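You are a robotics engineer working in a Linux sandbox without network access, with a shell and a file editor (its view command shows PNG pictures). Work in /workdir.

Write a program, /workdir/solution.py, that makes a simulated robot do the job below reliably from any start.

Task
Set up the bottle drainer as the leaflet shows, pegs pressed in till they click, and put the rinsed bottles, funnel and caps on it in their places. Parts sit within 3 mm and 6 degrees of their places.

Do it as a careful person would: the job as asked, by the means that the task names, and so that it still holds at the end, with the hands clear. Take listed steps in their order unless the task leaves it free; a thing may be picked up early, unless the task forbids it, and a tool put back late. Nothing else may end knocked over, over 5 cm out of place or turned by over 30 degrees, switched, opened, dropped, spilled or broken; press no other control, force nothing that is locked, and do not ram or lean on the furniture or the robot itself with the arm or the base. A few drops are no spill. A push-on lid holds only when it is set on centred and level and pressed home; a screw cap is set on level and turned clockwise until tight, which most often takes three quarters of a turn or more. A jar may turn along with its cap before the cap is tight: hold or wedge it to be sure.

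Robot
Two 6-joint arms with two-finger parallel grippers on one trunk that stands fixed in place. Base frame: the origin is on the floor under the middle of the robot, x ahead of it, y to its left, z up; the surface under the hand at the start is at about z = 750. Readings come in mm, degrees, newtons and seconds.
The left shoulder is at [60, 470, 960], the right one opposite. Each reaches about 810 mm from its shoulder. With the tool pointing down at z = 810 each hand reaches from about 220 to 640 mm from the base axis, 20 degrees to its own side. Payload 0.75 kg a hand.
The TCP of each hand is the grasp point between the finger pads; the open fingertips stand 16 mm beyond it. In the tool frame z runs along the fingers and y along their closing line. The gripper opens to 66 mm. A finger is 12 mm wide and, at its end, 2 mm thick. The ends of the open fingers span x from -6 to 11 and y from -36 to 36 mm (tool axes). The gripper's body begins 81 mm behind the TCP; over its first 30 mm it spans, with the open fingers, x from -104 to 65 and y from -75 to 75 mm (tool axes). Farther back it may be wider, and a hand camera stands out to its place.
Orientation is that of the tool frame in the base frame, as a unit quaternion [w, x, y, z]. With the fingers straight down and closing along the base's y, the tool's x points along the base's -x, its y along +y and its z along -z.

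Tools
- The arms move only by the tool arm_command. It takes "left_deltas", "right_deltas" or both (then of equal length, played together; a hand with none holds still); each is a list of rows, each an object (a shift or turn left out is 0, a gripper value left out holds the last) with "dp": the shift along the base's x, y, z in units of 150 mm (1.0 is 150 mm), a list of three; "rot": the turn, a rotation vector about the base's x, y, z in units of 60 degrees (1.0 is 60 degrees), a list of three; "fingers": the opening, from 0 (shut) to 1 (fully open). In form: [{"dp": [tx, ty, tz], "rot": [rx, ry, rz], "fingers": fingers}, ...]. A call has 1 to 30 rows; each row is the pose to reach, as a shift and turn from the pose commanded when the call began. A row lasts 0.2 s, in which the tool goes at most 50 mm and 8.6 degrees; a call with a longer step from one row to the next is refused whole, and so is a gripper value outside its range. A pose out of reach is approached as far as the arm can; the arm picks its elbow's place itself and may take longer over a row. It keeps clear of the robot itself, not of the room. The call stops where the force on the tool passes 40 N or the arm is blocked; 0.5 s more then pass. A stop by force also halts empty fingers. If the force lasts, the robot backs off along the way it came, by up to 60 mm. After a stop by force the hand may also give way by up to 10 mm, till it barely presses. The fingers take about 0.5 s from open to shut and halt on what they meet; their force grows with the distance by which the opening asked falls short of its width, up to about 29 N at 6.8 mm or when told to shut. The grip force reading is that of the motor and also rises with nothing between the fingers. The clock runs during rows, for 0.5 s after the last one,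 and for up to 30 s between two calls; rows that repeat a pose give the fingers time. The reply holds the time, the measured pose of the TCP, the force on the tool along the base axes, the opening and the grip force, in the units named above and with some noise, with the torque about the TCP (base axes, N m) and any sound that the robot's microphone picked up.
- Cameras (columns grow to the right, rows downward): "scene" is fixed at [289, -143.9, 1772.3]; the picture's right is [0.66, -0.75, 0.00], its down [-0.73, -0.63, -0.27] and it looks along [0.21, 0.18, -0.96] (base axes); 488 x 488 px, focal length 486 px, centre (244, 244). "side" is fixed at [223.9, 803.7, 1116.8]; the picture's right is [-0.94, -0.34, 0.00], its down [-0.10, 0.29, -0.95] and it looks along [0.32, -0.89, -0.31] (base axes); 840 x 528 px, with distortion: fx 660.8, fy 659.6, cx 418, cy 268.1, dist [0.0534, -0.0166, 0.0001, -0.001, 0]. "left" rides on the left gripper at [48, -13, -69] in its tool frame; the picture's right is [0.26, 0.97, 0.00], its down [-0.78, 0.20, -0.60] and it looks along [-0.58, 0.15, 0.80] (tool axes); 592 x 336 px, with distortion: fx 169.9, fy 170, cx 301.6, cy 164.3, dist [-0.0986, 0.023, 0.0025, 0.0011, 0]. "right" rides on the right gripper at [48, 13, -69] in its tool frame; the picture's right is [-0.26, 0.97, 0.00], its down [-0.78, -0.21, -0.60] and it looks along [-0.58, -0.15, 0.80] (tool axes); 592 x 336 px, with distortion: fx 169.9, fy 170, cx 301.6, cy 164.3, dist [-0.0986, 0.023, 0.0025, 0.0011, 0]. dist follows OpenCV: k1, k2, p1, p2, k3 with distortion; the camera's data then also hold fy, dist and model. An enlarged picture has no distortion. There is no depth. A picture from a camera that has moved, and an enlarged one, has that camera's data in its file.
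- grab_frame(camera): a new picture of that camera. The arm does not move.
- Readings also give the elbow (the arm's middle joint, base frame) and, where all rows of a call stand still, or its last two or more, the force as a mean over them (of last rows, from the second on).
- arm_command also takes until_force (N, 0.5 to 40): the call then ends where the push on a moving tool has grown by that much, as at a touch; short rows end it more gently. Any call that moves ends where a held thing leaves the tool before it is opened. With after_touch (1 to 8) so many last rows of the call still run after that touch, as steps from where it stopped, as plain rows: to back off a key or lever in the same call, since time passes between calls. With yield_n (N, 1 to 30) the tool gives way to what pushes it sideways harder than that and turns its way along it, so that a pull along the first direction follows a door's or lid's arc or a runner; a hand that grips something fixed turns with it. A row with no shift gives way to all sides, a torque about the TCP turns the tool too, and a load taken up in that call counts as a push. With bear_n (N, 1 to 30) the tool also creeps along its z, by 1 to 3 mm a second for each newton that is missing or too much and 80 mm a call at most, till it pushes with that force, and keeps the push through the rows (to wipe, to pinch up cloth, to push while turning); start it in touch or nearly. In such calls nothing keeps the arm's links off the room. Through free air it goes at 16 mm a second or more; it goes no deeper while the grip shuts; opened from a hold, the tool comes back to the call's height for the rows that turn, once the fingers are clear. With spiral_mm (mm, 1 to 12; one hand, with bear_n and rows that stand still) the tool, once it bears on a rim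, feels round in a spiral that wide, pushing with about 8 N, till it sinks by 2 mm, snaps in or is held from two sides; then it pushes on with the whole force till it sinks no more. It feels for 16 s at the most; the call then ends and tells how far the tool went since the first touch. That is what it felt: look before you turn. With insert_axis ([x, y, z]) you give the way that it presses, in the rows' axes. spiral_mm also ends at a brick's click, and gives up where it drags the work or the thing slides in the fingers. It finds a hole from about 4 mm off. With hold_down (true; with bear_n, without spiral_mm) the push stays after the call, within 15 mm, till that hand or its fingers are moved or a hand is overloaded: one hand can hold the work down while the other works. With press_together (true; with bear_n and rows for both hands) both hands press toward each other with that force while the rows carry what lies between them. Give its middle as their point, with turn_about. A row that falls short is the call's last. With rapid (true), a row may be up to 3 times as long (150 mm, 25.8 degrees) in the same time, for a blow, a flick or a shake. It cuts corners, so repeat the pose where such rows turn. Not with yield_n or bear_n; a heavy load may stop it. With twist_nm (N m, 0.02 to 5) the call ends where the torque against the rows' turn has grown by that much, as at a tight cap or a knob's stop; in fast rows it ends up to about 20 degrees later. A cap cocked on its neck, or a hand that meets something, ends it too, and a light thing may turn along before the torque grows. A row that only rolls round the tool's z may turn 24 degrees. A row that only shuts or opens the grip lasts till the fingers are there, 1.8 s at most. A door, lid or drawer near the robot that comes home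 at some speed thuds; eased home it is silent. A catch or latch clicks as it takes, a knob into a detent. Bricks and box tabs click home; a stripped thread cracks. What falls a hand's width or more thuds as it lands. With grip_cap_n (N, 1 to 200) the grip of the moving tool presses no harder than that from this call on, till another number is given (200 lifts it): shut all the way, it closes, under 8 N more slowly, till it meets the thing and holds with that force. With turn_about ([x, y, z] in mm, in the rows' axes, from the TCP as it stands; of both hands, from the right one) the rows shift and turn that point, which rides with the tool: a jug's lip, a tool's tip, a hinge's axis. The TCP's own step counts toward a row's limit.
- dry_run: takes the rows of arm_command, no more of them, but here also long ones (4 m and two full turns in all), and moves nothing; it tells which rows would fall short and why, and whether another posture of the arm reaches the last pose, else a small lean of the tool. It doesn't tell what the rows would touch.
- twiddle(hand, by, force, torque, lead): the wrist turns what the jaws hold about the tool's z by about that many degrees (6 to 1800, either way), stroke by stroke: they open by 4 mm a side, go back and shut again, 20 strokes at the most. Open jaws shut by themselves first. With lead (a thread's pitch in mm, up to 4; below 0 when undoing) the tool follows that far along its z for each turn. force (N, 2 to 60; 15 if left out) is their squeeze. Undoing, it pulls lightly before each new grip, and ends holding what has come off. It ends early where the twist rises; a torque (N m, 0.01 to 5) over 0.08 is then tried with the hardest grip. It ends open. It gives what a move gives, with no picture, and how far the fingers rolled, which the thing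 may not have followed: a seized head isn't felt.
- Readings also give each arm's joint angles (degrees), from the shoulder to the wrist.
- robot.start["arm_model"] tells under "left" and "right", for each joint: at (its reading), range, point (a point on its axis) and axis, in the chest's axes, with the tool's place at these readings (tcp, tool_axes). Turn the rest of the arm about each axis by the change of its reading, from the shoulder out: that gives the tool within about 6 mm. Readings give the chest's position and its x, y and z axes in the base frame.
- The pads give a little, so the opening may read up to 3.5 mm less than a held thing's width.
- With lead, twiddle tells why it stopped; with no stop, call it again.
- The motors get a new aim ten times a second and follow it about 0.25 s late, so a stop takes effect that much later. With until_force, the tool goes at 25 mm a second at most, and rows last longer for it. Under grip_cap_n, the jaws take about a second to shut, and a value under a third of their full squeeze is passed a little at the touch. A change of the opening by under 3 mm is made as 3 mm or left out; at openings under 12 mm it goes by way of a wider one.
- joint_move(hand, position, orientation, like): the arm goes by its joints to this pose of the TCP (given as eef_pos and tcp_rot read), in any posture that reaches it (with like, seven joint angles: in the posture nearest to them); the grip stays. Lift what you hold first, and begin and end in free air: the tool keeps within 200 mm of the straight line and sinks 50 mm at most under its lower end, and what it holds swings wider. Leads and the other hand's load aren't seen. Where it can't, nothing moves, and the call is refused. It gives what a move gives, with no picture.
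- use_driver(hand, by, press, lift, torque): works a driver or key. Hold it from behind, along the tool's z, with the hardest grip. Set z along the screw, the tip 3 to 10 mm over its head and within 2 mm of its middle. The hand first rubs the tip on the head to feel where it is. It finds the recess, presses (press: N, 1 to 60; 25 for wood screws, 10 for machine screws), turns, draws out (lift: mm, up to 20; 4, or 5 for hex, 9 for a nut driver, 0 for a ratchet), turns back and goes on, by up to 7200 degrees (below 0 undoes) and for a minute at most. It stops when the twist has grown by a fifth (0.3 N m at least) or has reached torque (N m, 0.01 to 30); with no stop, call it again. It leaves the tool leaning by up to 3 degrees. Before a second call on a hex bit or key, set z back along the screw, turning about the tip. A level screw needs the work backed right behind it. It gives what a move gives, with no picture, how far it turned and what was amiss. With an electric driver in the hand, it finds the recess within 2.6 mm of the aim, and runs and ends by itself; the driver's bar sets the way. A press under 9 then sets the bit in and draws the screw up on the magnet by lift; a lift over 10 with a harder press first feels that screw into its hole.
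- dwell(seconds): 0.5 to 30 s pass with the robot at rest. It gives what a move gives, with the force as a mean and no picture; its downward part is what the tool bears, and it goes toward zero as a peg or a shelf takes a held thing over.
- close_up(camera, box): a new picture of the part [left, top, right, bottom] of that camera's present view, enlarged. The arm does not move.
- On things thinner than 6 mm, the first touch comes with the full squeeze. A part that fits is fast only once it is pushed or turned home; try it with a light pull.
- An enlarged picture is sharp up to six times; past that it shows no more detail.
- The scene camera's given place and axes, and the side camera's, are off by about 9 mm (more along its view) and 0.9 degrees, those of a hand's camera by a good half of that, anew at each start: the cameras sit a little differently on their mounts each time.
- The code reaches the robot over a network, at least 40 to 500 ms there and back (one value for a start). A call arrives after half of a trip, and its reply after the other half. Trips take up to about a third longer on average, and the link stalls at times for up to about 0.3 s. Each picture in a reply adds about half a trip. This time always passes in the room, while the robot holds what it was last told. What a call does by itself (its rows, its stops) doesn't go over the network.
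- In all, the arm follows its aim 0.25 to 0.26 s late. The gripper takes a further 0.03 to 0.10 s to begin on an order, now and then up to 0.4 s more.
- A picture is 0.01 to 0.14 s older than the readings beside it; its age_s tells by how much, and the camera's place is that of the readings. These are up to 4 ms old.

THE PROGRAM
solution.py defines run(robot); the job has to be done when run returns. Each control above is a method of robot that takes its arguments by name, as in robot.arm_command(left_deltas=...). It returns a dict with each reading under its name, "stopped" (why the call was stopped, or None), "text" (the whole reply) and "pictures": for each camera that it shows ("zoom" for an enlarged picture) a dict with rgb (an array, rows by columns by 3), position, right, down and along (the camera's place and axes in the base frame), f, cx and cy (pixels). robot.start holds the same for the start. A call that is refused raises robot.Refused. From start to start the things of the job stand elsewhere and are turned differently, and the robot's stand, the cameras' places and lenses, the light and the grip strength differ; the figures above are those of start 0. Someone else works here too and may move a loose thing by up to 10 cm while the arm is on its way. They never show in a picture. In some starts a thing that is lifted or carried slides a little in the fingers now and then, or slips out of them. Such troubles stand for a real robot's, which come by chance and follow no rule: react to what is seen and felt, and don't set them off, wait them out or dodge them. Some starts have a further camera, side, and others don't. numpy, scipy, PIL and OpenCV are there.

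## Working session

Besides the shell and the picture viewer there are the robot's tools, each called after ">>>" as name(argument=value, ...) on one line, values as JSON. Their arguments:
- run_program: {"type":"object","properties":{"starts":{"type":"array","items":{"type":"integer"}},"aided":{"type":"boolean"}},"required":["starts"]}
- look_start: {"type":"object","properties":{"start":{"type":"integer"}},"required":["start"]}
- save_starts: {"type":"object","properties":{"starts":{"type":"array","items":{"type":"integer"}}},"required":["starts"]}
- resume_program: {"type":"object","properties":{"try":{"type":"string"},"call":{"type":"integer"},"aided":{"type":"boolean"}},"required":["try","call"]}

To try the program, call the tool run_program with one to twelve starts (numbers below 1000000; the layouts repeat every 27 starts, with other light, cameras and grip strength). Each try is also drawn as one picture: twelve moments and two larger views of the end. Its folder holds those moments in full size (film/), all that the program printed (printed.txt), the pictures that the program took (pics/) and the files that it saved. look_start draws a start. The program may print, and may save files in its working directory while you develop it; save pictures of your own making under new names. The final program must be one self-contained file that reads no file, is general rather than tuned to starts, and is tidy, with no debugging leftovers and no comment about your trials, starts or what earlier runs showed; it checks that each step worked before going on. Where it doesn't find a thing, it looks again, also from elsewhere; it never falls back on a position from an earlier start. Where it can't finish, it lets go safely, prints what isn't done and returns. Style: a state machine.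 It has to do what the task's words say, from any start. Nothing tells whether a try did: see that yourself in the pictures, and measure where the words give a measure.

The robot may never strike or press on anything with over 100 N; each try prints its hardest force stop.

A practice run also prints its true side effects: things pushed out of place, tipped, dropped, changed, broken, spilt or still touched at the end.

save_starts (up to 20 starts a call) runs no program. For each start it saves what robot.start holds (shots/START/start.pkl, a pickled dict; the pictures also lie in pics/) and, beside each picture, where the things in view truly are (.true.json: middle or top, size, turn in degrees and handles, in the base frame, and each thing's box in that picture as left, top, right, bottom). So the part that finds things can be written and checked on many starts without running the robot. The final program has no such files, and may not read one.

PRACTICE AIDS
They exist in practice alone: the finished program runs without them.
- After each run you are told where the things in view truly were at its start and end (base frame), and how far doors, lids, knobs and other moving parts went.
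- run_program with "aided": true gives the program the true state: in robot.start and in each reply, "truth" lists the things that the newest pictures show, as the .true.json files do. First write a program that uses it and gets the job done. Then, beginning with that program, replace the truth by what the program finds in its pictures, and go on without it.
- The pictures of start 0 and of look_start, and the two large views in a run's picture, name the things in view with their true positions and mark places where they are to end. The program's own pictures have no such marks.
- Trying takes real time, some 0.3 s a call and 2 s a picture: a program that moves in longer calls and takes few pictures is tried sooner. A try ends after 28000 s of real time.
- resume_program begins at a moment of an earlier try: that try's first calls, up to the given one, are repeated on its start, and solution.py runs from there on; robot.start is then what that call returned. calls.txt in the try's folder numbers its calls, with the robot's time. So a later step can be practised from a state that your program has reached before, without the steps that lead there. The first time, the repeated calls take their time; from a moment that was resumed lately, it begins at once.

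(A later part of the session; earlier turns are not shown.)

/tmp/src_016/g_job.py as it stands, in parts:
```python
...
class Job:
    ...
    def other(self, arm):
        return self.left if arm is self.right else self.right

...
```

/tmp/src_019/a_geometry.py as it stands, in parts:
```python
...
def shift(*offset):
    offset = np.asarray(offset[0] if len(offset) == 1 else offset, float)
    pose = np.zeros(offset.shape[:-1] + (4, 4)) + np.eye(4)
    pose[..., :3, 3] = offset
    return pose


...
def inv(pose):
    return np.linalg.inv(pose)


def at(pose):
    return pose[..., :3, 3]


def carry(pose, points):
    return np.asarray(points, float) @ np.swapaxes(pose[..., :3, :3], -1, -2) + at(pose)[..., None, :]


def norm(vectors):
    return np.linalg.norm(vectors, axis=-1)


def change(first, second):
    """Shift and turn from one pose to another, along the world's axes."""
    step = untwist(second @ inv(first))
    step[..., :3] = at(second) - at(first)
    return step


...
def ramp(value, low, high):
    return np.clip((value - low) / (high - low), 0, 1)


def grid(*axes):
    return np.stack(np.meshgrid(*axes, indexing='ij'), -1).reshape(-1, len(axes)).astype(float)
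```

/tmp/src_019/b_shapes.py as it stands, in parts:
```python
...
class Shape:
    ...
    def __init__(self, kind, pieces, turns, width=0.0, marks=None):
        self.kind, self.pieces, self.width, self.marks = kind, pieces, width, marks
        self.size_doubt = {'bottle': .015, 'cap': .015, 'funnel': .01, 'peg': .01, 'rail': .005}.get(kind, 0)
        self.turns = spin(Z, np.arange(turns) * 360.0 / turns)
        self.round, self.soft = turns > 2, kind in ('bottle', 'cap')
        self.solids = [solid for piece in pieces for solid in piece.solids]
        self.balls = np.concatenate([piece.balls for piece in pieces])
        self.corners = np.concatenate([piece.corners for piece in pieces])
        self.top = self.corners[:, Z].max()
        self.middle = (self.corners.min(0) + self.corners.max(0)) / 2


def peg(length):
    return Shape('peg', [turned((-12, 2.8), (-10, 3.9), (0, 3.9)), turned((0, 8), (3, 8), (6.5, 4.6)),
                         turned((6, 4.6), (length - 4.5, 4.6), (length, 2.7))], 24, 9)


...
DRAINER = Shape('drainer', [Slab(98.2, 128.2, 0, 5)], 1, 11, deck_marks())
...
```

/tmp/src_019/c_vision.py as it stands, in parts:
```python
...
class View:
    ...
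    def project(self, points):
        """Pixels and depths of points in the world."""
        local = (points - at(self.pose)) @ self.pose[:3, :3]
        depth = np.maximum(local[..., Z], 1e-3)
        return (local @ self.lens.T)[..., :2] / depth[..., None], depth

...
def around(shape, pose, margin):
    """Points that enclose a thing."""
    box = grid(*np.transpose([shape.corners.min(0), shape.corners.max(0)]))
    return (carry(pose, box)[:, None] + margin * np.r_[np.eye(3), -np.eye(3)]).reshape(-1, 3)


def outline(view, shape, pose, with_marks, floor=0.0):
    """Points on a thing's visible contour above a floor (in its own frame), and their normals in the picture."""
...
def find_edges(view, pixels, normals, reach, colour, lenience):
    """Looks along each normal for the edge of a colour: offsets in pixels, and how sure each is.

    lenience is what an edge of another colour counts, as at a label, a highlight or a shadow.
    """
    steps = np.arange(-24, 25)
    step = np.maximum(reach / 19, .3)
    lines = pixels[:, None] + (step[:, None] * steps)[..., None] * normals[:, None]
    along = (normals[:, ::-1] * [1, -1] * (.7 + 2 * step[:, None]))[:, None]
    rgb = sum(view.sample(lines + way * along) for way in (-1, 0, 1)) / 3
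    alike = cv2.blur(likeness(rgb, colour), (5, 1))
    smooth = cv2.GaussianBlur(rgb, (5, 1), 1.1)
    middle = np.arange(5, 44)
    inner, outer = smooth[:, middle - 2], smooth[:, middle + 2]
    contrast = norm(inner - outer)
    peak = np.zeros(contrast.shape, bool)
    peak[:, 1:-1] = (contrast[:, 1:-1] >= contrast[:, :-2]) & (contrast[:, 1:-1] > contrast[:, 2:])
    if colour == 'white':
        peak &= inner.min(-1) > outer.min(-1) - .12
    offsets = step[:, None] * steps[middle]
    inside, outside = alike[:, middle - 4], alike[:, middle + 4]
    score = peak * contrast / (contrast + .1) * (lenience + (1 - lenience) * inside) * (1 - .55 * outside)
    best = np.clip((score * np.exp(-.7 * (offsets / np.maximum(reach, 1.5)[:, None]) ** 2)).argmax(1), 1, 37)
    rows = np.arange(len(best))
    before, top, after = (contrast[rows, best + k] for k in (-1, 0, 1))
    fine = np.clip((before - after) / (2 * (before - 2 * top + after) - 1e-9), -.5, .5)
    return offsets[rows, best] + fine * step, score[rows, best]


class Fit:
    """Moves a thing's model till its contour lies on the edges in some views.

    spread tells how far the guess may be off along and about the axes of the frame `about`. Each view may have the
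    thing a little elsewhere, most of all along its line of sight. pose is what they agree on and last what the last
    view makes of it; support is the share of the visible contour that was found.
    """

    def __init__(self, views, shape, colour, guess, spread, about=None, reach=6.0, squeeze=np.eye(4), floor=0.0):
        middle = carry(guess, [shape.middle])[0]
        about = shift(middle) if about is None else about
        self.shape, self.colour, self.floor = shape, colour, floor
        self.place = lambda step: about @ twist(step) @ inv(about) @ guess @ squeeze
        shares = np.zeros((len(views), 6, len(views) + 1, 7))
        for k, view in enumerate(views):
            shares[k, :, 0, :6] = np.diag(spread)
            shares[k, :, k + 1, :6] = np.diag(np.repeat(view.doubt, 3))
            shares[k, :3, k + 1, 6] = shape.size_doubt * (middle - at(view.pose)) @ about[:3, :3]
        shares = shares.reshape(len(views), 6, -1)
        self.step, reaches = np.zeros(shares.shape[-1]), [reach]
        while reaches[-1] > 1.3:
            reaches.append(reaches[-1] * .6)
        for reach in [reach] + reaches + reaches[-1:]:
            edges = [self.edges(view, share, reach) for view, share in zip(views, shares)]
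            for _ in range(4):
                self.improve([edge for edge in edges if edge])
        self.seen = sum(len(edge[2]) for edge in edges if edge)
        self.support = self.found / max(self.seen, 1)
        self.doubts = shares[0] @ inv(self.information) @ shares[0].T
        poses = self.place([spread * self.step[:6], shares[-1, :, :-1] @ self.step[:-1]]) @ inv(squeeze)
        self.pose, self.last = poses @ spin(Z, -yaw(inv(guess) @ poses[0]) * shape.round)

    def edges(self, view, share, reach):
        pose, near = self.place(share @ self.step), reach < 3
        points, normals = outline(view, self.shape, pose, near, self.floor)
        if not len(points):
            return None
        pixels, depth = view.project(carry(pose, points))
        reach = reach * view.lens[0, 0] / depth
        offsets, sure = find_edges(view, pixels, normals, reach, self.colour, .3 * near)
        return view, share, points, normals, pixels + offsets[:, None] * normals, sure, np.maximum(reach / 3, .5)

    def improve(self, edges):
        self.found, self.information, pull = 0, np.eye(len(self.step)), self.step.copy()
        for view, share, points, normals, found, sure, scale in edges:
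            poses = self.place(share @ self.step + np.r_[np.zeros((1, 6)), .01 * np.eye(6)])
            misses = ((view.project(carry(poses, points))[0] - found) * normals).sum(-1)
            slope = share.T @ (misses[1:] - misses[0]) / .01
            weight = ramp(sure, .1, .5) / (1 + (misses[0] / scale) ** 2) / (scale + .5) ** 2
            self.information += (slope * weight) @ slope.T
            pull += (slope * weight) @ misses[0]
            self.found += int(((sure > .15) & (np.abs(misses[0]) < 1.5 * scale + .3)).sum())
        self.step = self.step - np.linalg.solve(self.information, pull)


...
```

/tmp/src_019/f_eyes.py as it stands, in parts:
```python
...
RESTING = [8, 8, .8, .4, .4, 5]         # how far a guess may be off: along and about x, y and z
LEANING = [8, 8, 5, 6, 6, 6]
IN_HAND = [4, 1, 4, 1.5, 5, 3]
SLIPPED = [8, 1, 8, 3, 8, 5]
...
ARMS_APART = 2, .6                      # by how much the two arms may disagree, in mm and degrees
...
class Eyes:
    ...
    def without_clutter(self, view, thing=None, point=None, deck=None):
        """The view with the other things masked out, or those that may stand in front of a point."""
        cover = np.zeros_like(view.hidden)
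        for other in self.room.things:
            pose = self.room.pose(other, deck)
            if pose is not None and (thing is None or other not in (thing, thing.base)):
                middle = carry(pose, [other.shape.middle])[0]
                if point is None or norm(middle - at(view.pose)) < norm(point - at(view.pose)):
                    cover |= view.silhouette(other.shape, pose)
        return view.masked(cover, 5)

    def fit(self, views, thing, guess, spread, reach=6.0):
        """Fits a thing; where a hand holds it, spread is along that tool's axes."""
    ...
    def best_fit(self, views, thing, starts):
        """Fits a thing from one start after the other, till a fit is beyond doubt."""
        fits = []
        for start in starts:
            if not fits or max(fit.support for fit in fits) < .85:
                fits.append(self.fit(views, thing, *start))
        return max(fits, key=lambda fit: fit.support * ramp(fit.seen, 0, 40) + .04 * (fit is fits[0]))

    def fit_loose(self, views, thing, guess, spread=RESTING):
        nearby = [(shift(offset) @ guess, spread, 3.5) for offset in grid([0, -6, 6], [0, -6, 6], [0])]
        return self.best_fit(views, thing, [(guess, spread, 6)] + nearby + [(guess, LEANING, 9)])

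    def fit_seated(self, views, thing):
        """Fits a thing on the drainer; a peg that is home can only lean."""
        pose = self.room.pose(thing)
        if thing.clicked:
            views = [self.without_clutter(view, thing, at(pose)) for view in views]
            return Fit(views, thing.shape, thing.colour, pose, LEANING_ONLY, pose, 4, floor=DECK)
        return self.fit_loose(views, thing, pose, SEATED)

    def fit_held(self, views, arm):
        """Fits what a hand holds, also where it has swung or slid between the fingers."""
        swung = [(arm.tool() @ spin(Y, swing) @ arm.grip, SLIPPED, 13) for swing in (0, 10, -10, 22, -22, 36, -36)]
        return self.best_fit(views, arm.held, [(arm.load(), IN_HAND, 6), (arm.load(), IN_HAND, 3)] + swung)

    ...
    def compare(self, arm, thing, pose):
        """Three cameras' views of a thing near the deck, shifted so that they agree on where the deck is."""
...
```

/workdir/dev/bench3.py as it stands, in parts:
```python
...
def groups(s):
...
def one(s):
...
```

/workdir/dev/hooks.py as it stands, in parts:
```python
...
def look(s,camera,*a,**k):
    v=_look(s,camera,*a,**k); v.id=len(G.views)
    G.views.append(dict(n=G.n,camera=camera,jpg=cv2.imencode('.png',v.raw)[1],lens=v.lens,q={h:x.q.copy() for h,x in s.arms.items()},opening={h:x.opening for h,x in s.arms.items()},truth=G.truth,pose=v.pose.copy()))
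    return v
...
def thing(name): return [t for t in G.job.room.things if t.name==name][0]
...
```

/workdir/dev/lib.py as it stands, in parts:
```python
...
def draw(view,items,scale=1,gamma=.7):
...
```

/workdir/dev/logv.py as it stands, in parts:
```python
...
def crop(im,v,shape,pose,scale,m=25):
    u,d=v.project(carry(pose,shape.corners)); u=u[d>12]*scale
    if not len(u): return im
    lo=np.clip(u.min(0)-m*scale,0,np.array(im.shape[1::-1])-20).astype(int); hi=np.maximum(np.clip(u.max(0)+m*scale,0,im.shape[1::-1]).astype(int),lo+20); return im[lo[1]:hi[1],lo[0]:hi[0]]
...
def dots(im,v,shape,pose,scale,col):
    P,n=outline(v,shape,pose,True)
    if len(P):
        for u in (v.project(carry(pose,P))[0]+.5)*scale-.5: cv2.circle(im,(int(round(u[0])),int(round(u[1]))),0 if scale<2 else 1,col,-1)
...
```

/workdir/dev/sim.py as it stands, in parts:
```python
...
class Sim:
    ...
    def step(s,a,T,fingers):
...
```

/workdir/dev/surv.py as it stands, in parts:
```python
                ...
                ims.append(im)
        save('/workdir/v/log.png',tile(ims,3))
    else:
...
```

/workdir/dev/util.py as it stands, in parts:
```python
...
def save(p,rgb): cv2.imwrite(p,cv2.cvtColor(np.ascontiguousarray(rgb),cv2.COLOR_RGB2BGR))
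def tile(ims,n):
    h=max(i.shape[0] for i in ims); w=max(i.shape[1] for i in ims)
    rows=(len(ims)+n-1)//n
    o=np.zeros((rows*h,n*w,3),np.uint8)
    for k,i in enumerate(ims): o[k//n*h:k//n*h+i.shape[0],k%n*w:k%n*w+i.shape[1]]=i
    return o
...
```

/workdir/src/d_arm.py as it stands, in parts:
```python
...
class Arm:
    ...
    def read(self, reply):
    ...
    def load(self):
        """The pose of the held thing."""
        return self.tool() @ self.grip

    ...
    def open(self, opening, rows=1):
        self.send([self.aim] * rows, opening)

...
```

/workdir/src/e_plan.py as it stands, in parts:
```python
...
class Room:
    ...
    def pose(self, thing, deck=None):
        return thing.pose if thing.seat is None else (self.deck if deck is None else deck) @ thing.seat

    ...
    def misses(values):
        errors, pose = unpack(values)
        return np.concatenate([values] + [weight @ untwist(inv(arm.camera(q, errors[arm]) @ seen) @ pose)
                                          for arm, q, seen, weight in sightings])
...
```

```bash
cd /workdir/src; cp -r /workdir/src /tmp/src_020; python - <<'E'
def sub(f,a,b):
    s=open(f).read(); assert s.count(a)==1,(f,a,s.count(a)); open(f,'w').write(s.replace(a,b))
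sub('b_shapes.py','''        self.middle = (self.corners.min(0) + self.corners.max(0)) / 2
''','''        self.middle = (self.corners.min(0) + self.corners.max(0)) / 2

    def labelled(self, points):
        """Which of some points on the surface a label may cover."""
        return ((self.kind == 'bottle') & (points[:, Z] > 32) & (points[:, Z] < self.top - 9)
                & (np.abs(points[:, Y]) < .4 * self.width))
''')
sub('c_vision.py','''    """Looks along each normal for the edge of a colour: offsets in pixels, and how sure each is.

    lenience is what an edge of another colour counts, as at a label, a highlight or a shadow.
    """''','''    """Looks along each normal for the edge of a colour: its offset in pixels, how sure it is, and the colour inside.

    lenience is what an edge of another colour counts, as at a label, a highlight or a shadow.
    """''')
sub('c_vision.py','''    score = peak * contrast / (contrast + .1) * (lenience + (1 - lenience) * inside) * (1 - .55 * outside)
''','''    score = peak * contrast / (contrast + .1) * (inside + lenience[:, None] * (1 - inside)) * (1 - .55 * outside)
''')
sub('c_vision.py','''    return offsets[rows, best] + fine * step, score[rows, best]
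''','''    return offsets[rows, best] + fine * step, score[rows, best], alike[:, 6]
''')
sub('c_vision.py','''class Fit:
''','''Edges = namedtuple('Edges', 'view share points normals found sure scale inside')


class Fit:
''')
sub('c_vision.py','''    view makes of it; support is the share of the visible contour that was found.
''','''    view makes of it. support is the share of the visible contour that was found, in which long straight stretches
    count less; it is nil where the contour does not hold the thing's colour.
''')
sub('c_vision.py','''            edges = [self.edges(view, share, reach) for view, share in zip(views, shares)]
            for _ in range(4):
                self.improve([edge for edge in edges if edge])
        self.seen = sum(len(edge[2]) for edge in edges if edge)
        self.support = self.found / max(self.seen, 1)
''','''            edges = list(filter(None, (self.edges(view, share, reach) for view, share in zip(views, shares))))
            for _ in range(4):
                hits = self.improve(edges)
        self.seen, self.support, self.fill = len(hits), 0.0, 0
        if edges:
            weights = np.concatenate([(np.abs(edge.normals @ edge.normals.T) > .9).sum(1) ** -.5 for edge in edges])
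            self.fill = np.concatenate([edge.inside for edge in edges]).mean()
            self.support = np.average(hits, weights=weights)
''')
sub('c_vision.py','''        points, normals = outline(view, self.shape, pose, near, self.floor)
        if not len(points):
''','''        points, normals = outline(view, self.shape, pose, near, self.floor)
        keep = near | ~self.shape.labelled(points)
        points, normals = points[keep], normals[keep]
        if not len(points):
''')
sub('c_vision.py','''        offsets, sure = find_edges(view, pixels, normals, reach, self.colour, .3 * near)
        return view, share, points, normals, pixels + offsets[:, None] * normals, sure, np.maximum(reach / 3, .5)

    def improve(self, edges):
        self.found, self.information, pull = 0, np.eye(len(self.step)), self.step.copy()
        for view, share, points, normals, found, sure, scale in edges:
''','''        lenience = np.where(self.shape.labelled(points), 1, .3 * near)
        offsets, sure, inside = find_edges(view, pixels, normals, reach, self.colour, lenience)
        found = pixels + offsets[:, None] * normals
        return Edges(view, share, points, normals, found, sure, np.maximum(reach / 3, .5), inside)

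    def improve(self, edges):
        """One step toward the edges; tells which points of the contour lie on one."""
        hits, self.information, pull = [], np.eye(len(self.step)), self.step.copy()
        for view, share, points, normals, found, sure, scale, _ in edges:
''')
sub('c_vision.py','''            self.found += int(((sure > .15) & (np.abs(misses[0]) < 1.5 * scale + .3)).sum())
        self.step = self.step - np.linalg.solve(self.information, pull)
''','''            hits += list((sure > .15) & (np.abs(misses[0]) < 1.5 * scale + .3))
        self.step = self.step - np.linalg.solve(self.information, pull)
        return hits
''')
E
cd ../dev; export OMP_NUM_THREADS=1 OPENBLAS_NUM_THREADS=1; python bench3.py | cut -c1-200
```

```text
bottle held       n136 sup [0.87 0.91 0.96] fill [0.62 0.87] move [0.3 2.  3.4] sd [0.6 0.6 0.5 0.5 1.4] p95 1.5
bottle held low   n 60 sup [0.7  0.87 0.94] fill [0.47 0.83] move [0.4 1.9 3.1] sd [1.  0.6 0.6 1.2 1.4] p95 2.5
bottle loose      n 45 sup [0.81 0.92 1.  ] fill [0.84 1.  ] move [1.3 3.1 4.2] sd [3.9 3.1 0.3 0.  0. ] p95 7.3
bottle passed     n 22 sup [0.89 0.94 0.97] fill [0.73 0.89] move [0.7 1.5 1.6] sd [4.8 2.4 0.6 0.  0. ] p95 9.2
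bottle seated     n 49 sup [0.83 0.9  0.95] fill [0.74 0.85] move [0.8 2.  2.4] sd [0.6 0.5 0.5 0.4 1.3] p95 1.2
cap held          n134 sup [0.76 0.86 0.93] fill [0.6  0.71] move [0.6 1.7 2.2] sd [0.5 0.5 0.4 0.7 0. ] p95 1.4
cap loose         n 40 sup [0.79 0.81 0.99] fill [0.7  0.82] move [1.4 2.7 3.2] sd [5.8 2.5 0.2 0.  0. ] p95 12.3
cap seated        n 45 sup [0.82 0.89 0.96] fill [0.85 0.91] move [0.9 2.5 2.8] sd [0.4 0.5 0.2 0.2 0. ] p95 1.0
funnel held       n 18 sup [0.89 0.9  0.96] fill [0.96 0.99] move [0.3 1.2 1.5] sd [0.6 0.5 0.4 0.3 0. ] p95 1.3
funnel loose      n 13 sup [0.75 0.79 0.92] fill [0.85 0.94] move [1.1 2.  2.6] sd [4.2 3.7 0.4 0.  0. ] p95 8.6
funnel seated     n  9 sup [0.81 0.81 0.86] fill [0.84 0.87] move [1.  1.9 2.1] sd [0.6 0.3 0.2 0.2 0. ] p95 1.1
peg held          n 95 sup [0.79 0.86 0.97] fill [0.89 0.96] move [0.6 1.8 3.6] sd [0.7 0.5 0.4 0.4 0. ] p95 1.5
peg loose         n 30 sup [0.89 0.91 0.95] fill [0.97 1.  ] move [1.3 2.6 3.9] sd [5.1 3.2 0.4 0.  0. ] p95 11.6
peg passed        n  1 sup [0.94 0.94 0.94] fill [0.79 0.79] move [1.1 1.1 1.1] sd [0. 0. 0. 0. 0.] p95 0.0
peg seated        n 53 sup [0.82 0.88 0.93] fill [0.95 1.  ] move [1.  2.2 2.6] sd [0.5 0.5 0.  0.3 0. ] p95 1.1
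rail held         n 16 sup [0.85 0.86 0.92] fill [0.84 0.92] move [0.7 4.4 4.4] sd [0.4 0.6 0.4 0.3 0.3] p95 1.3
rail loose        n 11 sup [0.77 0.77 0.96] fill [0.7  0.81] move [1.2 1.9 1.9] sd [5.  2.5 0.4 0.  0. ] p95 10.8
rail seated       n  8 sup [0.95 0.95 0.96] fill [0.99 0.99] move [0.6 1.  1.1] sd [0.4 0.4 0.4 0.2 0.1] p95 0.9
short peg held    n 76 sup [0.81 0.86 0.95] fill [0.91 0.99] move [0.6 3.7 6.9]
short peg loose   n 32 sup [0.58 0.58 0.84] fill [0.88 0.94] move [ 3.  22.2 23.5]
short peg seated  n 35 sup [0.84 0.85 0.92] fill [0.99 1.  ] move [0.5 1.4 1.8]
low: 44:575:cap 3:0.00 49:544:cap 4:0.00 36:701:green bot:0.00 38:240:funnel:0.10 39:1025:middle sh:0.58 39:797:middle sh:0.58 39:873:middle sh:0.58 39:949:middle sh:0.59 41:491:yellow bo:0.70 50:285:
bad: 44:640:cap loose:13.5 44:524:cap loose:13.3 44:284:rail loose:13.2 44:682:cap loose:12.2 44:242:peg loose:12.1 44:221:peg loose:12.0 44:623:cap loose:12.0 44:507:cap loose:11.7 44:208:peg loose:1
cpu 0.12
```

```bash
cd /workdir/src; python - <<'E'
def sub(f,a,b):
    s=open(f).read(); assert s.count(a)==1,(f,a,s.count(a)); open(f,'w').write(s.replace(a,b))
sub('f_eyes.py','''        """The view with the other things masked out, or those that may stand in front of a point."""''','''        """The view with the other things masked out, or those that may cover a thing at a point or blend with it."""''')
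sub('f_eyes.py','''                if point is None or norm(middle - at(view.pose)) < norm(point - at(view.pose)):
''','''                if (point is None or other.colour == thing.colour
                        or norm(middle - at(view.pose)) < norm(point - at(view.pose))):
''')
sub('f_eyes.py','''        """Fits a thing from one start after the other, till a fit is beyond doubt."""
        fits = []
        for start in starts:
            if not fits or max(fit.support for fit in fits) < .85:
                fits.append(self.fit(views, thing, *start))
        return max(fits, key=lambda fit: fit.support * ramp(fit.seen, 0, 40) + .04 * (fit is fits[0]))

    def fit_loose(self, views, thing, guess, spread=RESTING):
        nearby = [(shift(offset) @ guess, spread, 3.5) for offset in grid([0, -6, 6], [0, -6, 6], [0])]
        return self.best_fit(views, thing, [(guess, spread, 6)] + nearby + [(guess, LEANING, 9)])
''','''        """Fits a thing from one start after the other, till a fit is beyond doubt; near the first is likelier."""
        def merit(fit):
            away = norm(at(inv(starts[0][0] @ shift(thing.shape.middle)) @ fit.pose @ shift(thing.shape.middle)))
            return fit.support * ramp(fit.seen, 0, 40) - min(.012 * away, .15)
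        fits = []
        for start in starts:
            if not fits or max(map(merit, fits)) < .85:
                fits.append(self.fit(views, thing, *start))
        return max(fits, key=merit)

    def fit_loose(self, views, thing, guess, spread=RESTING):
        nearby = [(shift(offset) @ guess, spread, 3.5) for offset in grid([0, -6, 6], [0, -6, 6], [0])]
        return self.best_fit(views, thing, [(guess, np.minimum(spread, UNMOVED), 3), (guess, spread, 6)] + nearby
                             + [(guess, LEANING, 9)])
''')
sub('f_eyes.py','''[(arm.load(), IN_HAND, 6), (arm.load(), IN_HAND, 3)] + swung)''','''[(arm.load(), STEADY, 2), (arm.load(), IN_HAND, 6)] + swung)''')
sub('f_eyes.py','''IN_HAND = [4''','''UNMOVED = [2, 2, 2, 3, 3, 3]
STEADY = [1, .7, 1, .7, 1, 1]
IN_HAND = [4''')
E
cd ../dev; export OMP_NUM_THREADS=1 OPENBLAS_NUM_THREADS=1; python bench3.py | cut -c1-300
```

```text
bottle held       n136 sup [0.89 0.9  0.95] fill [0.62 0.87] move [0.2 1.3 3.4] sd [0.6 0.6 0.6 0.5 1.7] p95 1.4
bottle held low   n 60 sup [0.68 0.88 0.94] fill [0.47 0.83] move [0.3 1.2 2.3] sd [0.9 0.6 0.6 1.1 1.4] p95 2.5
bottle loose      n 45 sup [0.82 0.92 1.  ] fill [0.84 1.  ] move [1.3 3.  3.8] sd [3.9 3.1 0.4 0.  0. ] p95 7.6
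bottle passed     n 22 sup [0.87 0.88 0.97] fill [0.74 0.89] move [0.5 0.9 1.1] sd [4.8 2.5 0.7 0.  0. ] p95 9.5
bottle seated     n 49 sup [0.83 0.89 0.94] fill [0.74 0.85] move [0.8 1.9 2.2] sd [0.6 0.5 0.5 0.4 1.2] p95 1.2
cap held          n134 sup [0.78 0.86 0.93] fill [0.6  0.71] move [0.4 1.3 1.6] sd [0.5 0.5 0.4 0.7 0. ] p95 1.3
cap loose         n 40 sup [0.79 0.82 0.99] fill [0.7  0.82] move [1.4 2.6 3.1] sd [5.8 2.5 0.2 0.  0. ] p95 12.2
cap seated        n 45 sup [0.82 0.9  0.96] fill [0.85 0.91] move [0.9 2.4 2.7] sd [0.4 0.5 0.2 0.2 0. ] p95 1.0
funnel held       n 18 sup [0.88 0.89 0.95] fill [0.96 0.99] move [0.2 0.6 0.8] sd [0.7 0.5 0.4 0.3 0. ] p95 1.5
funnel loose      n 13 sup [0.75 0.8  0.91] fill [0.85 0.95] move [1.1 1.8 2.4] sd [4.1 3.7 0.4 0.  0. ] p95 8.6
funnel seated     n  9 sup [0.83 0.83 0.86] fill [0.84 0.86] move [1.  1.8 2. ] sd [0.6 0.3 0.3 0.2 0. ] p95 1.1
peg held          n 95 sup [0.81 0.87 0.97] fill [0.89 0.97] move [0.4 1.2 2.4] sd [0.6 0.6 0.4 0.4 0. ] p95 1.5
peg loose         n 30 sup [0.88 0.91 0.95] fill [0.97 1.  ] move [1.2 2.3 2.6] sd [5.1 3.2 0.4 0.  0. ] p95 11.5
peg passed        n  1 sup [0.97 0.97 0.97] fill [0.78 0.78] move [1.2 1.2 1.2] sd [0. 0. 0. 0. 0.] p95 0.0
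peg seated        n 53 sup [0.82 0.89 0.94] fill [0.95 1.  ] move [1.  2.2 2.6] sd [0.5 0.5 0.  0.3 0. ] p95 1.2
rail held         n 16 sup [0.85 0.86 0.92] fill [0.84 0.92] move [0.5 3.9 4.4] sd [0.5 0.6 0.4 0.2 0.3] p95 1.2
rail loose        n 11 sup [0.77 0.77 0.96] fill [0.7  0.81] move [1.2 1.8 1.9] sd [5.  2.6 0.4 0.  0. ] p95 10.8
rail seated       n  8 sup [0.94 0.94 0.95] fill [0.99 0.99] move [0.6 0.9 1.1] sd [0.4 0.4 0.4 0.2 0.1] p95 1.0
short peg held    n 76 sup [0.85 0.86 0.96] fill [0.91 0.99] move [0.5 2.7 6.9]
short peg loose   n 32 sup [0.76 0.77 0.88] fill [0.86 0.97] move [1.7 3.7 4.3]
short peg seated  n 35 sup [0.84 0.85 0.92] fill [0.99 1.  ] move [0.5 1.4 1.8]
low: 44:575:cap 3:0.00 49:544:cap 4:0.00 36:701:green bot:0.00 38:240:funnel:0.01 41:491:yellow bo:0.68 41:265:funnel:0.75 38:198:middle sh:0.76 49:272:left shor:0.76 49:295:middle sh:0.77 39:168:cap rail:0.77 50:169:cap rail:0.77 44:305:left shor:0.78 38:181:left shor:0.78 44:550:cap 2:0.78 34:449:
bad: 44:640:cap loose:13.4 44:284:rail loose:13.2 44:524:cap loose:13.2 44:682:cap loose:12.2 44:221:peg loose:11.9 44:623:cap loose:11.9 44:242:peg loose:11.9 44:507:cap loose:11.6 44:208:peg loose:11.1 36:786:bottle passed:10.1 38:538:cap loose:9.9 36:875:bottle passed:9.6
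cpu 0.12
```

```bash
cd /workdir/dev; export OMP_NUM_THREADS=1 OPENBLAS_NUM_THREADS=1; cat > bl.py <<'E'
import pickle,sys,numpy as np
np.set_printoptions(precision=1,suppress=True,linewidth=200)
out=pickle.load(open('/tmp/bench.pkl','rb'))
O=[o for o in out if sys.argv[1] in o['group'] and o['err'] is not None]
for o in sorted(O,key=lambda o:-np.linalg.norm(o['err'][:2]))[:int(sys.argv[2])]: print(o['s'],o['k'],o['name'],o['group'],o['err'],'move',o['move'],'sup %.2f/%d'%(o['sup'],o['seen']))
E
python bl.py 'bottle held' 14; python - <<'E'
import pickle,numpy as np
np.set_printoptions(precision=1,suppress=True,linewidth=200)
for o in pickle.load(open('/tmp/bench.pkl','rb')):
    if o['s']==41 and 'yellow' in o['name']: print(o['k'],o['group'],o['err'],o['move'],o['sup'])
E
python bench3.py noise=2.5 | cut -c1-300
```

```text
41 431 yellow bottle bottle held low [-2.6  0.3 -1.  -0.1  2. ] move [-0.3 -0.1 -0.9] sup 0.90/161
41 459 yellow bottle bottle held low [-2.5 -0.6  0.5 -3.7  5.2] move [-1.1 -1.9  0. ] sup 0.86/154
41 443 yellow bottle bottle held low [-2.3 -0.2  0.4 -3.8  3.4] move [-1.9 -0.7 -0.3] sup 0.94/151
41 435 yellow bottle bottle held low [-2.3 -0.  -0.1 -3.6  1.4] move [0.1 0.1 0.1] sup 0.90/160
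44 433 pink bottle bottle held [ 1.   1.7  0.3 -0.4  0.8] move [0. 0. 0.] sup 0.95/285
44 429 pink bottle bottle held [ 0.5  1.9 -0.2 -0.9  1.8] move [ 0. -0. -0.] sup 0.99/292
41 419 yellow bottle bottle held low [-1.9  0.6 -0.6 -3.7  1. ] move [-0.   0.   0.1] sup 0.95/168
34 301 pink bottle bottle held [-0.8  1.7 -0.3  0.3 -1. ] move [0.1 0.1 0.1] sup 0.94/344
41 372 purple bottle bottle held low [1.3 1.1 0.8 0.3 1.8] move [0.1 0.2 0.7] sup 0.95/209
32 879 green bottle bottle held [ 1.7 -0.   0.5 -1.3  4.4] move [ 1.5  0.  -0.3] sup 0.97/269
36 790 green bottle bottle held [ 0.1  1.7 -1.1 -0.5  4.5] move [-0.2 -0.5 -0. ] sup 0.94/254
41 385 orange bottle bottle held [ 1.6  0.5 -0.2 -0.2  2.6] move [0.  0.2 0.1] sup 1.00/236
34 293 pink bottle bottle held [-1.1  1.2  0.  -0.6  3.6] move [-0.2  0.5 -0.5] sup 0.89/362
44 416 green bottle bottle held low [ 1.4  0.7  0.4 -0.1  4.6] move [ 0.2  0.3 -0.3] sup 0.93/234
398 bottle loose [ 5.1 -4.2  0.9  0.   0. ] [ 1.  -0.3  0.2] 1.0
399 bottle passed [ 2.2 -2.7  0.3  0.   0. ] [-0.   0.1  0.5] 0.9261840295378178
403 bottle held [ 1.2  0.5 -0.7  0.4  3.9] [ 0.3 -0.2 -0.8] 0.9320306997188582
407 bottle held [ 1.1  0.  -0.8 -0.7  2.7] [ 0.  -0.1  0. ] 0.9166507516582326
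411 bottle held [ 0.2 -0.3 -0.9 -0.4  2. ] [-0.1  0.  -0.1] 0.9331461322583211
415 bottle held low [-1.5  0.1 -1.6  2.1  0.9] [-2.2 -0.3  0.1] 0.916056442596752
419 bottle held low [-1.9  0.6 -0.6 -3.7  1. ] [-0.   0.   0.1] 0.9524536682365484
423 bottle seated [ 0.1  1.   0.8 -0.1  1.6] [ 0.3 -0.6 -0.2] 0.910087138852918
427 bottle held low [ 0.  -0.   0.1  0.6  2.5] [ 0.4 -0.5  0.3] 0.9417272850624967
431 bottle held low [-2.6  0.3 -1.  -0.1  2. ] [-0.3 -0.1 -0.9] 0.9040371348606797
435 bottle held low [-2.3 -0.  -0.1 -3.6  1.4] [0.1 0.1 0.1] 0.8991847281622023
439 bottle seated [ 0.2  1.3  1.  -0.   1.3] [-0.5 -0.6 -0. ] 0.9209763625805829
443 bottle held low [-2.3 -0.2  0.4 -3.8  3.4] [-1.9 -0.7 -0.3] 0.9397441629906723
455 bottle seated [-0.7  0.   1.   0.1  0.6] [-0.5 -0.4 -0. ] 0.9231074944121282
459 bottle held low [-2.5 -0.6  0.5 -3.7  5.2] [-1.1 -1.9  0. ] 0.8561517344262326
487 bottle seated [-0.3  0.3  0.9  0.   3.2] [ 1.8 -0.5 -0.1] 0.9369664043047434
491 bottle held low [-0.2  0.7  1.1 -0.7  6.9] [-0.3 -0.1  0.2] 0.6786554727329687
bottle held       n136 sup [0.89 0.9  0.95] fill [0.62 0.87] move [1.2 2.7 4.4] sd [1.  0.6 1.1 0.6 1.8] p95 2.2
bottle held low   n 60 sup [0.71 0.89 0.94] fill [0.47 0.83] move [0.9 2.3 2.9] sd [1.2 0.6 0.9 1.3 1.5] p95 2.8
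bottle loose      n 45 sup [0.82 0.92 1.  ] fill [0.84 1.  ] move [1.3 3.  3.8] sd [3.9 3.1 0.5 0.  0. ] p95 7.5
bottle passed     n 22 sup [0.89 0.91 0.96] fill [0.71 0.9 ] move [1.1 1.9 2.1] sd [4.8 2.6 1.  0.  0. ] p95 9.1
bottle seated     n 49 sup [0.83 0.88 0.94] fill [0.74 0.85] move [0.8 2.2 2.6] sd [0.6 0.6 0.5 0.3 1.2] p95 1.3
cap held          n134 sup [0.77 0.86 0.92] fill [0.56 0.71] move [0.9 1.8 4.8] sd [0.8 0.6 0.6 3.  0. ] p95 1.6
cap loose         n 40 sup [0.79 0.82 0.99] fill [0.7  0.82] move [1.5 2.7 3.4] sd [5.8 2.6 0.6 0.  0. ] p95 12.0
cap seated        n 45 sup [0.81 0.9  0.95] fill [0.85 0.91] move [0.9 2.5 2.8] sd [0.4 0.5 0.2 0.2 0. ] p95 1.1
funnel held       n 18 sup [0.9  0.9  0.95] fill [0.96 0.99] move [1.5 2.1 2.4] sd [1.2 0.5 0.8 0.6 0. ] p95 2.2
funnel loose      n 13 sup [0.83 0.83 0.92] fill [0.85 0.95] move [1.3 2.2 2.3] sd [4.2 3.8 0.5 0.  0. ] p95 8.6
funnel seated     n  9 sup [0.83 0.83 0.87] fill [0.84 0.86] move [1.  1.9 2.1] sd [0.6 0.3 0.2 0.1 0. ] p95 1.2
peg held          n 95 sup [0.85 0.89 0.97] fill [0.88 0.98] move [1.  2.4 6.8] sd [0.9 0.7 1.1 0.5 0. ] p95 2.1
peg loose         n 30 sup [0.86 0.9  0.95] fill [0.97 1.  ] move [1.5 2.5 2.8] sd [5.3 3.  0.5 0.  0. ] p95 11.7
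peg passed        n  1 sup [0.95 0.95 0.95] fill [0.79 0.79] move [2.6 2.6 2.6] sd [0. 0. 0. 0. 0.] p95 0.0
peg seated        n 53 sup [0.82 0.89 0.94] fill [0.95 1.  ] move [1.  2.2 2.6] sd [0.5 0.5 0.  0.3 0. ] p95 1.2
rail held         n 16 sup [0.86 0.87 0.92] fill [0.84 0.92] move [0.9 4.4 4.4] sd [0.4 0.6 0.7 0.7 0.3] p95 1.3
rail loose        n 11 sup [0.78 0.78 0.96] fill [0.7  0.81] move [1.4 1.8 1.9] sd [5.  2.6 0.4 0.  0. ] p95 10.7
rail seated       n  8 sup [0.93 0.94 0.95] fill [0.99 0.99] move [0.6 0.9 1. ] sd [0.4 0.5 0.4 0.2 0.1] p95 1.0
short peg held    n 76 sup [0.79 0.85 0.95] fill [0.91 0.99] move [1.1 3.7 7.1]
short peg loose   n 32 sup [0.76 0.77 0.87] fill [0.88 0.97] move [2.2 3.7 3.9]
short peg seated  n 35 sup [0.84 0.85 0.92] fill [0.99 1.  ] move [0.5 1.4 1.8]
low: 44:575:cap 3:0.00 49:544:cap 4:0.00 36:701:green bot:0.00 38:240:funnel:0.01 41:491:yellow bo:0.71 38:198:middle sh:0.76 49:295:middle sh:0.77 44:550:cap 2:0.77 49:272:left shor:0.77 44:305:left shor:0.78 39:168:cap rail:0.78 50:169:cap rail:0.78 34:449:cap 4:0.79 49:330:right sho:0.79 44:524:c
bad: 44:524:cap loose:13.7 44:640:cap loose:13.4 44:284:rail loose:13.1 44:221:peg loose:11.9 44:682:cap loose:11.9 44:242:peg loose:11.8 44:623:cap loose:11.8 44:208:peg loose:11.6 44:507:cap loose:11.6 38:538:cap loose:9.8 36:786:bottle passed:9.7 36:688:funnel loose:9.6
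cpu 0.13
```

```bash
cd /workdir/dev; export OMP_NUM_THREADS=1 OPENBLAS_NUM_THREADS=1; cat > dbg3.py <<'E'
"""python dbg3.py START K [run=..]: replays one look and draws the edges of the fits"""
from bench3 import *
s,K=int(sys.argv[1]),int(sys.argv[2]); made=[]
_imp=Fit.improve
def imp(f,edges):
    h=_imp(f,edges); f.dbg=(edges,h); return h
Fit.improve=imp
_init=Fit.__init__
def init(f,views,shape,*a,**k):
    _init(f,views,shape,*a,**k)
    if shape is not DRAINER: made.append(f)
Fit.__init__=init
for j,arm,f,k,cams in groups(s):
    if k!=K: continue
    t=j.thing; e=j.eyes; guess=f['guess']
    views=e.compare(arm,t,guess) if len(cams)==3 else [e.look(c,around(t.shape,guess,12)) for c in cams]
    if len(cams)==2: views[1].doubt=ARMS_APART; views[0].doubt=(.3,.1)
    best=e.fit_held(views,arm) if arm.held else e.fit_seated(views,t) if j.state=='check' else e.fit_loose(views,t,guess)
    for m in made: print('%.2f/%d'%(m.support,m.seen),change(guess@shift(t.shape.middle),m.pose@shift(t.shape.middle)).round(1),'*'*(m is best))
    ims=[]
    for m in [made[0]]+[best]*(best is not made[0]):
        edges,h=m.dbg; h=list(h)
        for ed in edges:
            v=ed.view; u,d=v.project(carry(m.pose,t.shape.corners)); u=np.clip(u[d>12],0,v.size); ext=np.minimum(np.ptp(u,axis=0)+50,v.size); sc=min(700/ext[0],620/ext[1],6)
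            im=draw(v,[],sc)
            for p in (ed.found+.5)*sc-.5: cv2.circle(im,(int(p[0]),int(p[1])),1,(0,255,0) if h.pop(0) else (255,0,0),-1)
            dots(im,v,t.shape,guess,sc,(0,0,255)); ims.append(np.ascontiguousarray(crop(im,v,t.shape,m.pose,sc)[:620,:700]))
    save('/workdir/v/log.png',tile(ims,min(3,len(ims)))); break
E
python dbg3.py 41 415
```

```text
0.84/175 [-0.2 -0.1  0.5  0.2  0.7  0. ] 
0.92/170 [-2.2 -0.3  0.1  0.5 -3.1 -0.1] *
```

View /workdir/v/log.png

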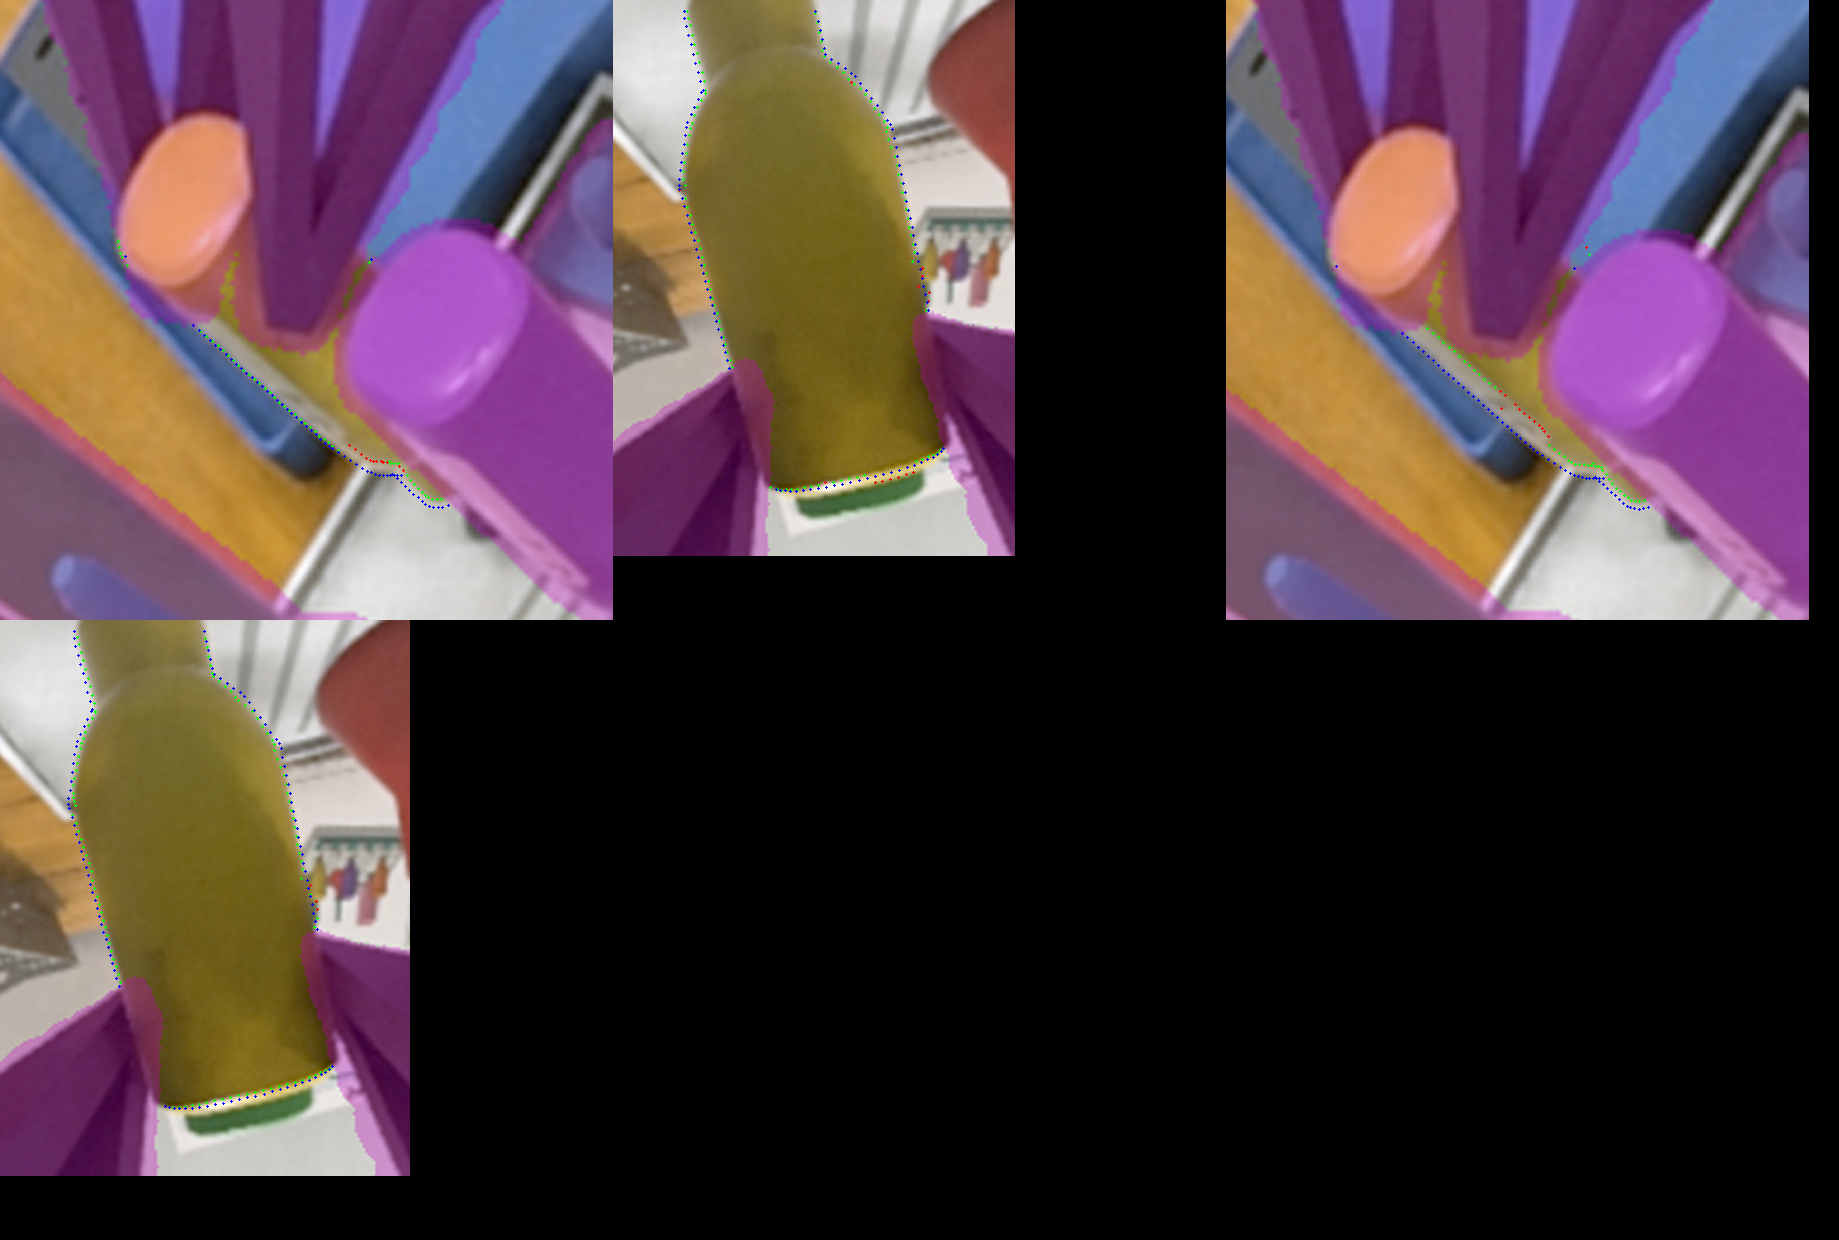

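```bash
cd /workdir/src; cat > /workdir/dev/ed.py <<'E'
def sub(f,a,b,n=1):
    f=f if '/' in f else '/workdir/src/'+f
    s=open(f).read(); assert s.count(a)==n,(f,a,s.count(a)); open(f,'w').write(s.replace(a,b))
E
grep -n "hidden" *.py ../dev/{hooks,lib,logv,replay,sim,sim2,fake,multi}.py | cut -c1-220
```

```text
c_vision.py:28:        self.hidden = np.zeros(rgb.shape[:2], np.uint8)
c_vision.py:52:        mask = np.zeros_like(self.hidden)
c_vision.py:59:        view.hidden = self.hidden | cv2.dilate(cover, np.ones((margin, margin)))
c_vision.py:66:                cv2.circle(self.hidden, (int(pixel[0]), int(pixel[1])), int(self.lens[0, 0] * radius / far) + 1, 1, -1)
c_vision.py:71:        return inside & (self.hidden[row, column] == 0)
c_vision.py:214:    found, alike = [], likeness(view.rgb, colour) * (view.hidden == 0)
e_plan.py:365:    hidden = (cosines > np.cos(np.arcsin(fingers[:, 3] / far) + .03)).any(-1)
e_plan.py:366:    return ((np.abs(local[..., :2]) < local[..., Z:] * [1.4, .88]).all(-1) & ~hidden).mean(-1)
f_eyes.py:51:        cover = np.zeros_like(view.hidden)
../dev/hooks.py:30:    G.fits.append(dict(n=G.n,views=[(v.id,v.pose.copy(),cv2.imencode('.png',v.hidden)[1],G.job.eyes.white[v.camera].copy()) for v in views],shape=name,colour=colour,guess=guess,spread=spread,about=abou
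../dev/lib.py:7:    im[view.hidden>0]=(im[view.hidden>0]*.7+[60,0,60]).astype(np.uint8)
../dev/logv.py:6:def mkview(L,i,pose=None,hidden=None,white=(212,212,192)):
../dev/logv.py:9:    v.hidden=np.zeros(v.raw.shape[:2],np.uint8) if hidden is None else cv2.imdecode(hidden,0); return v
```

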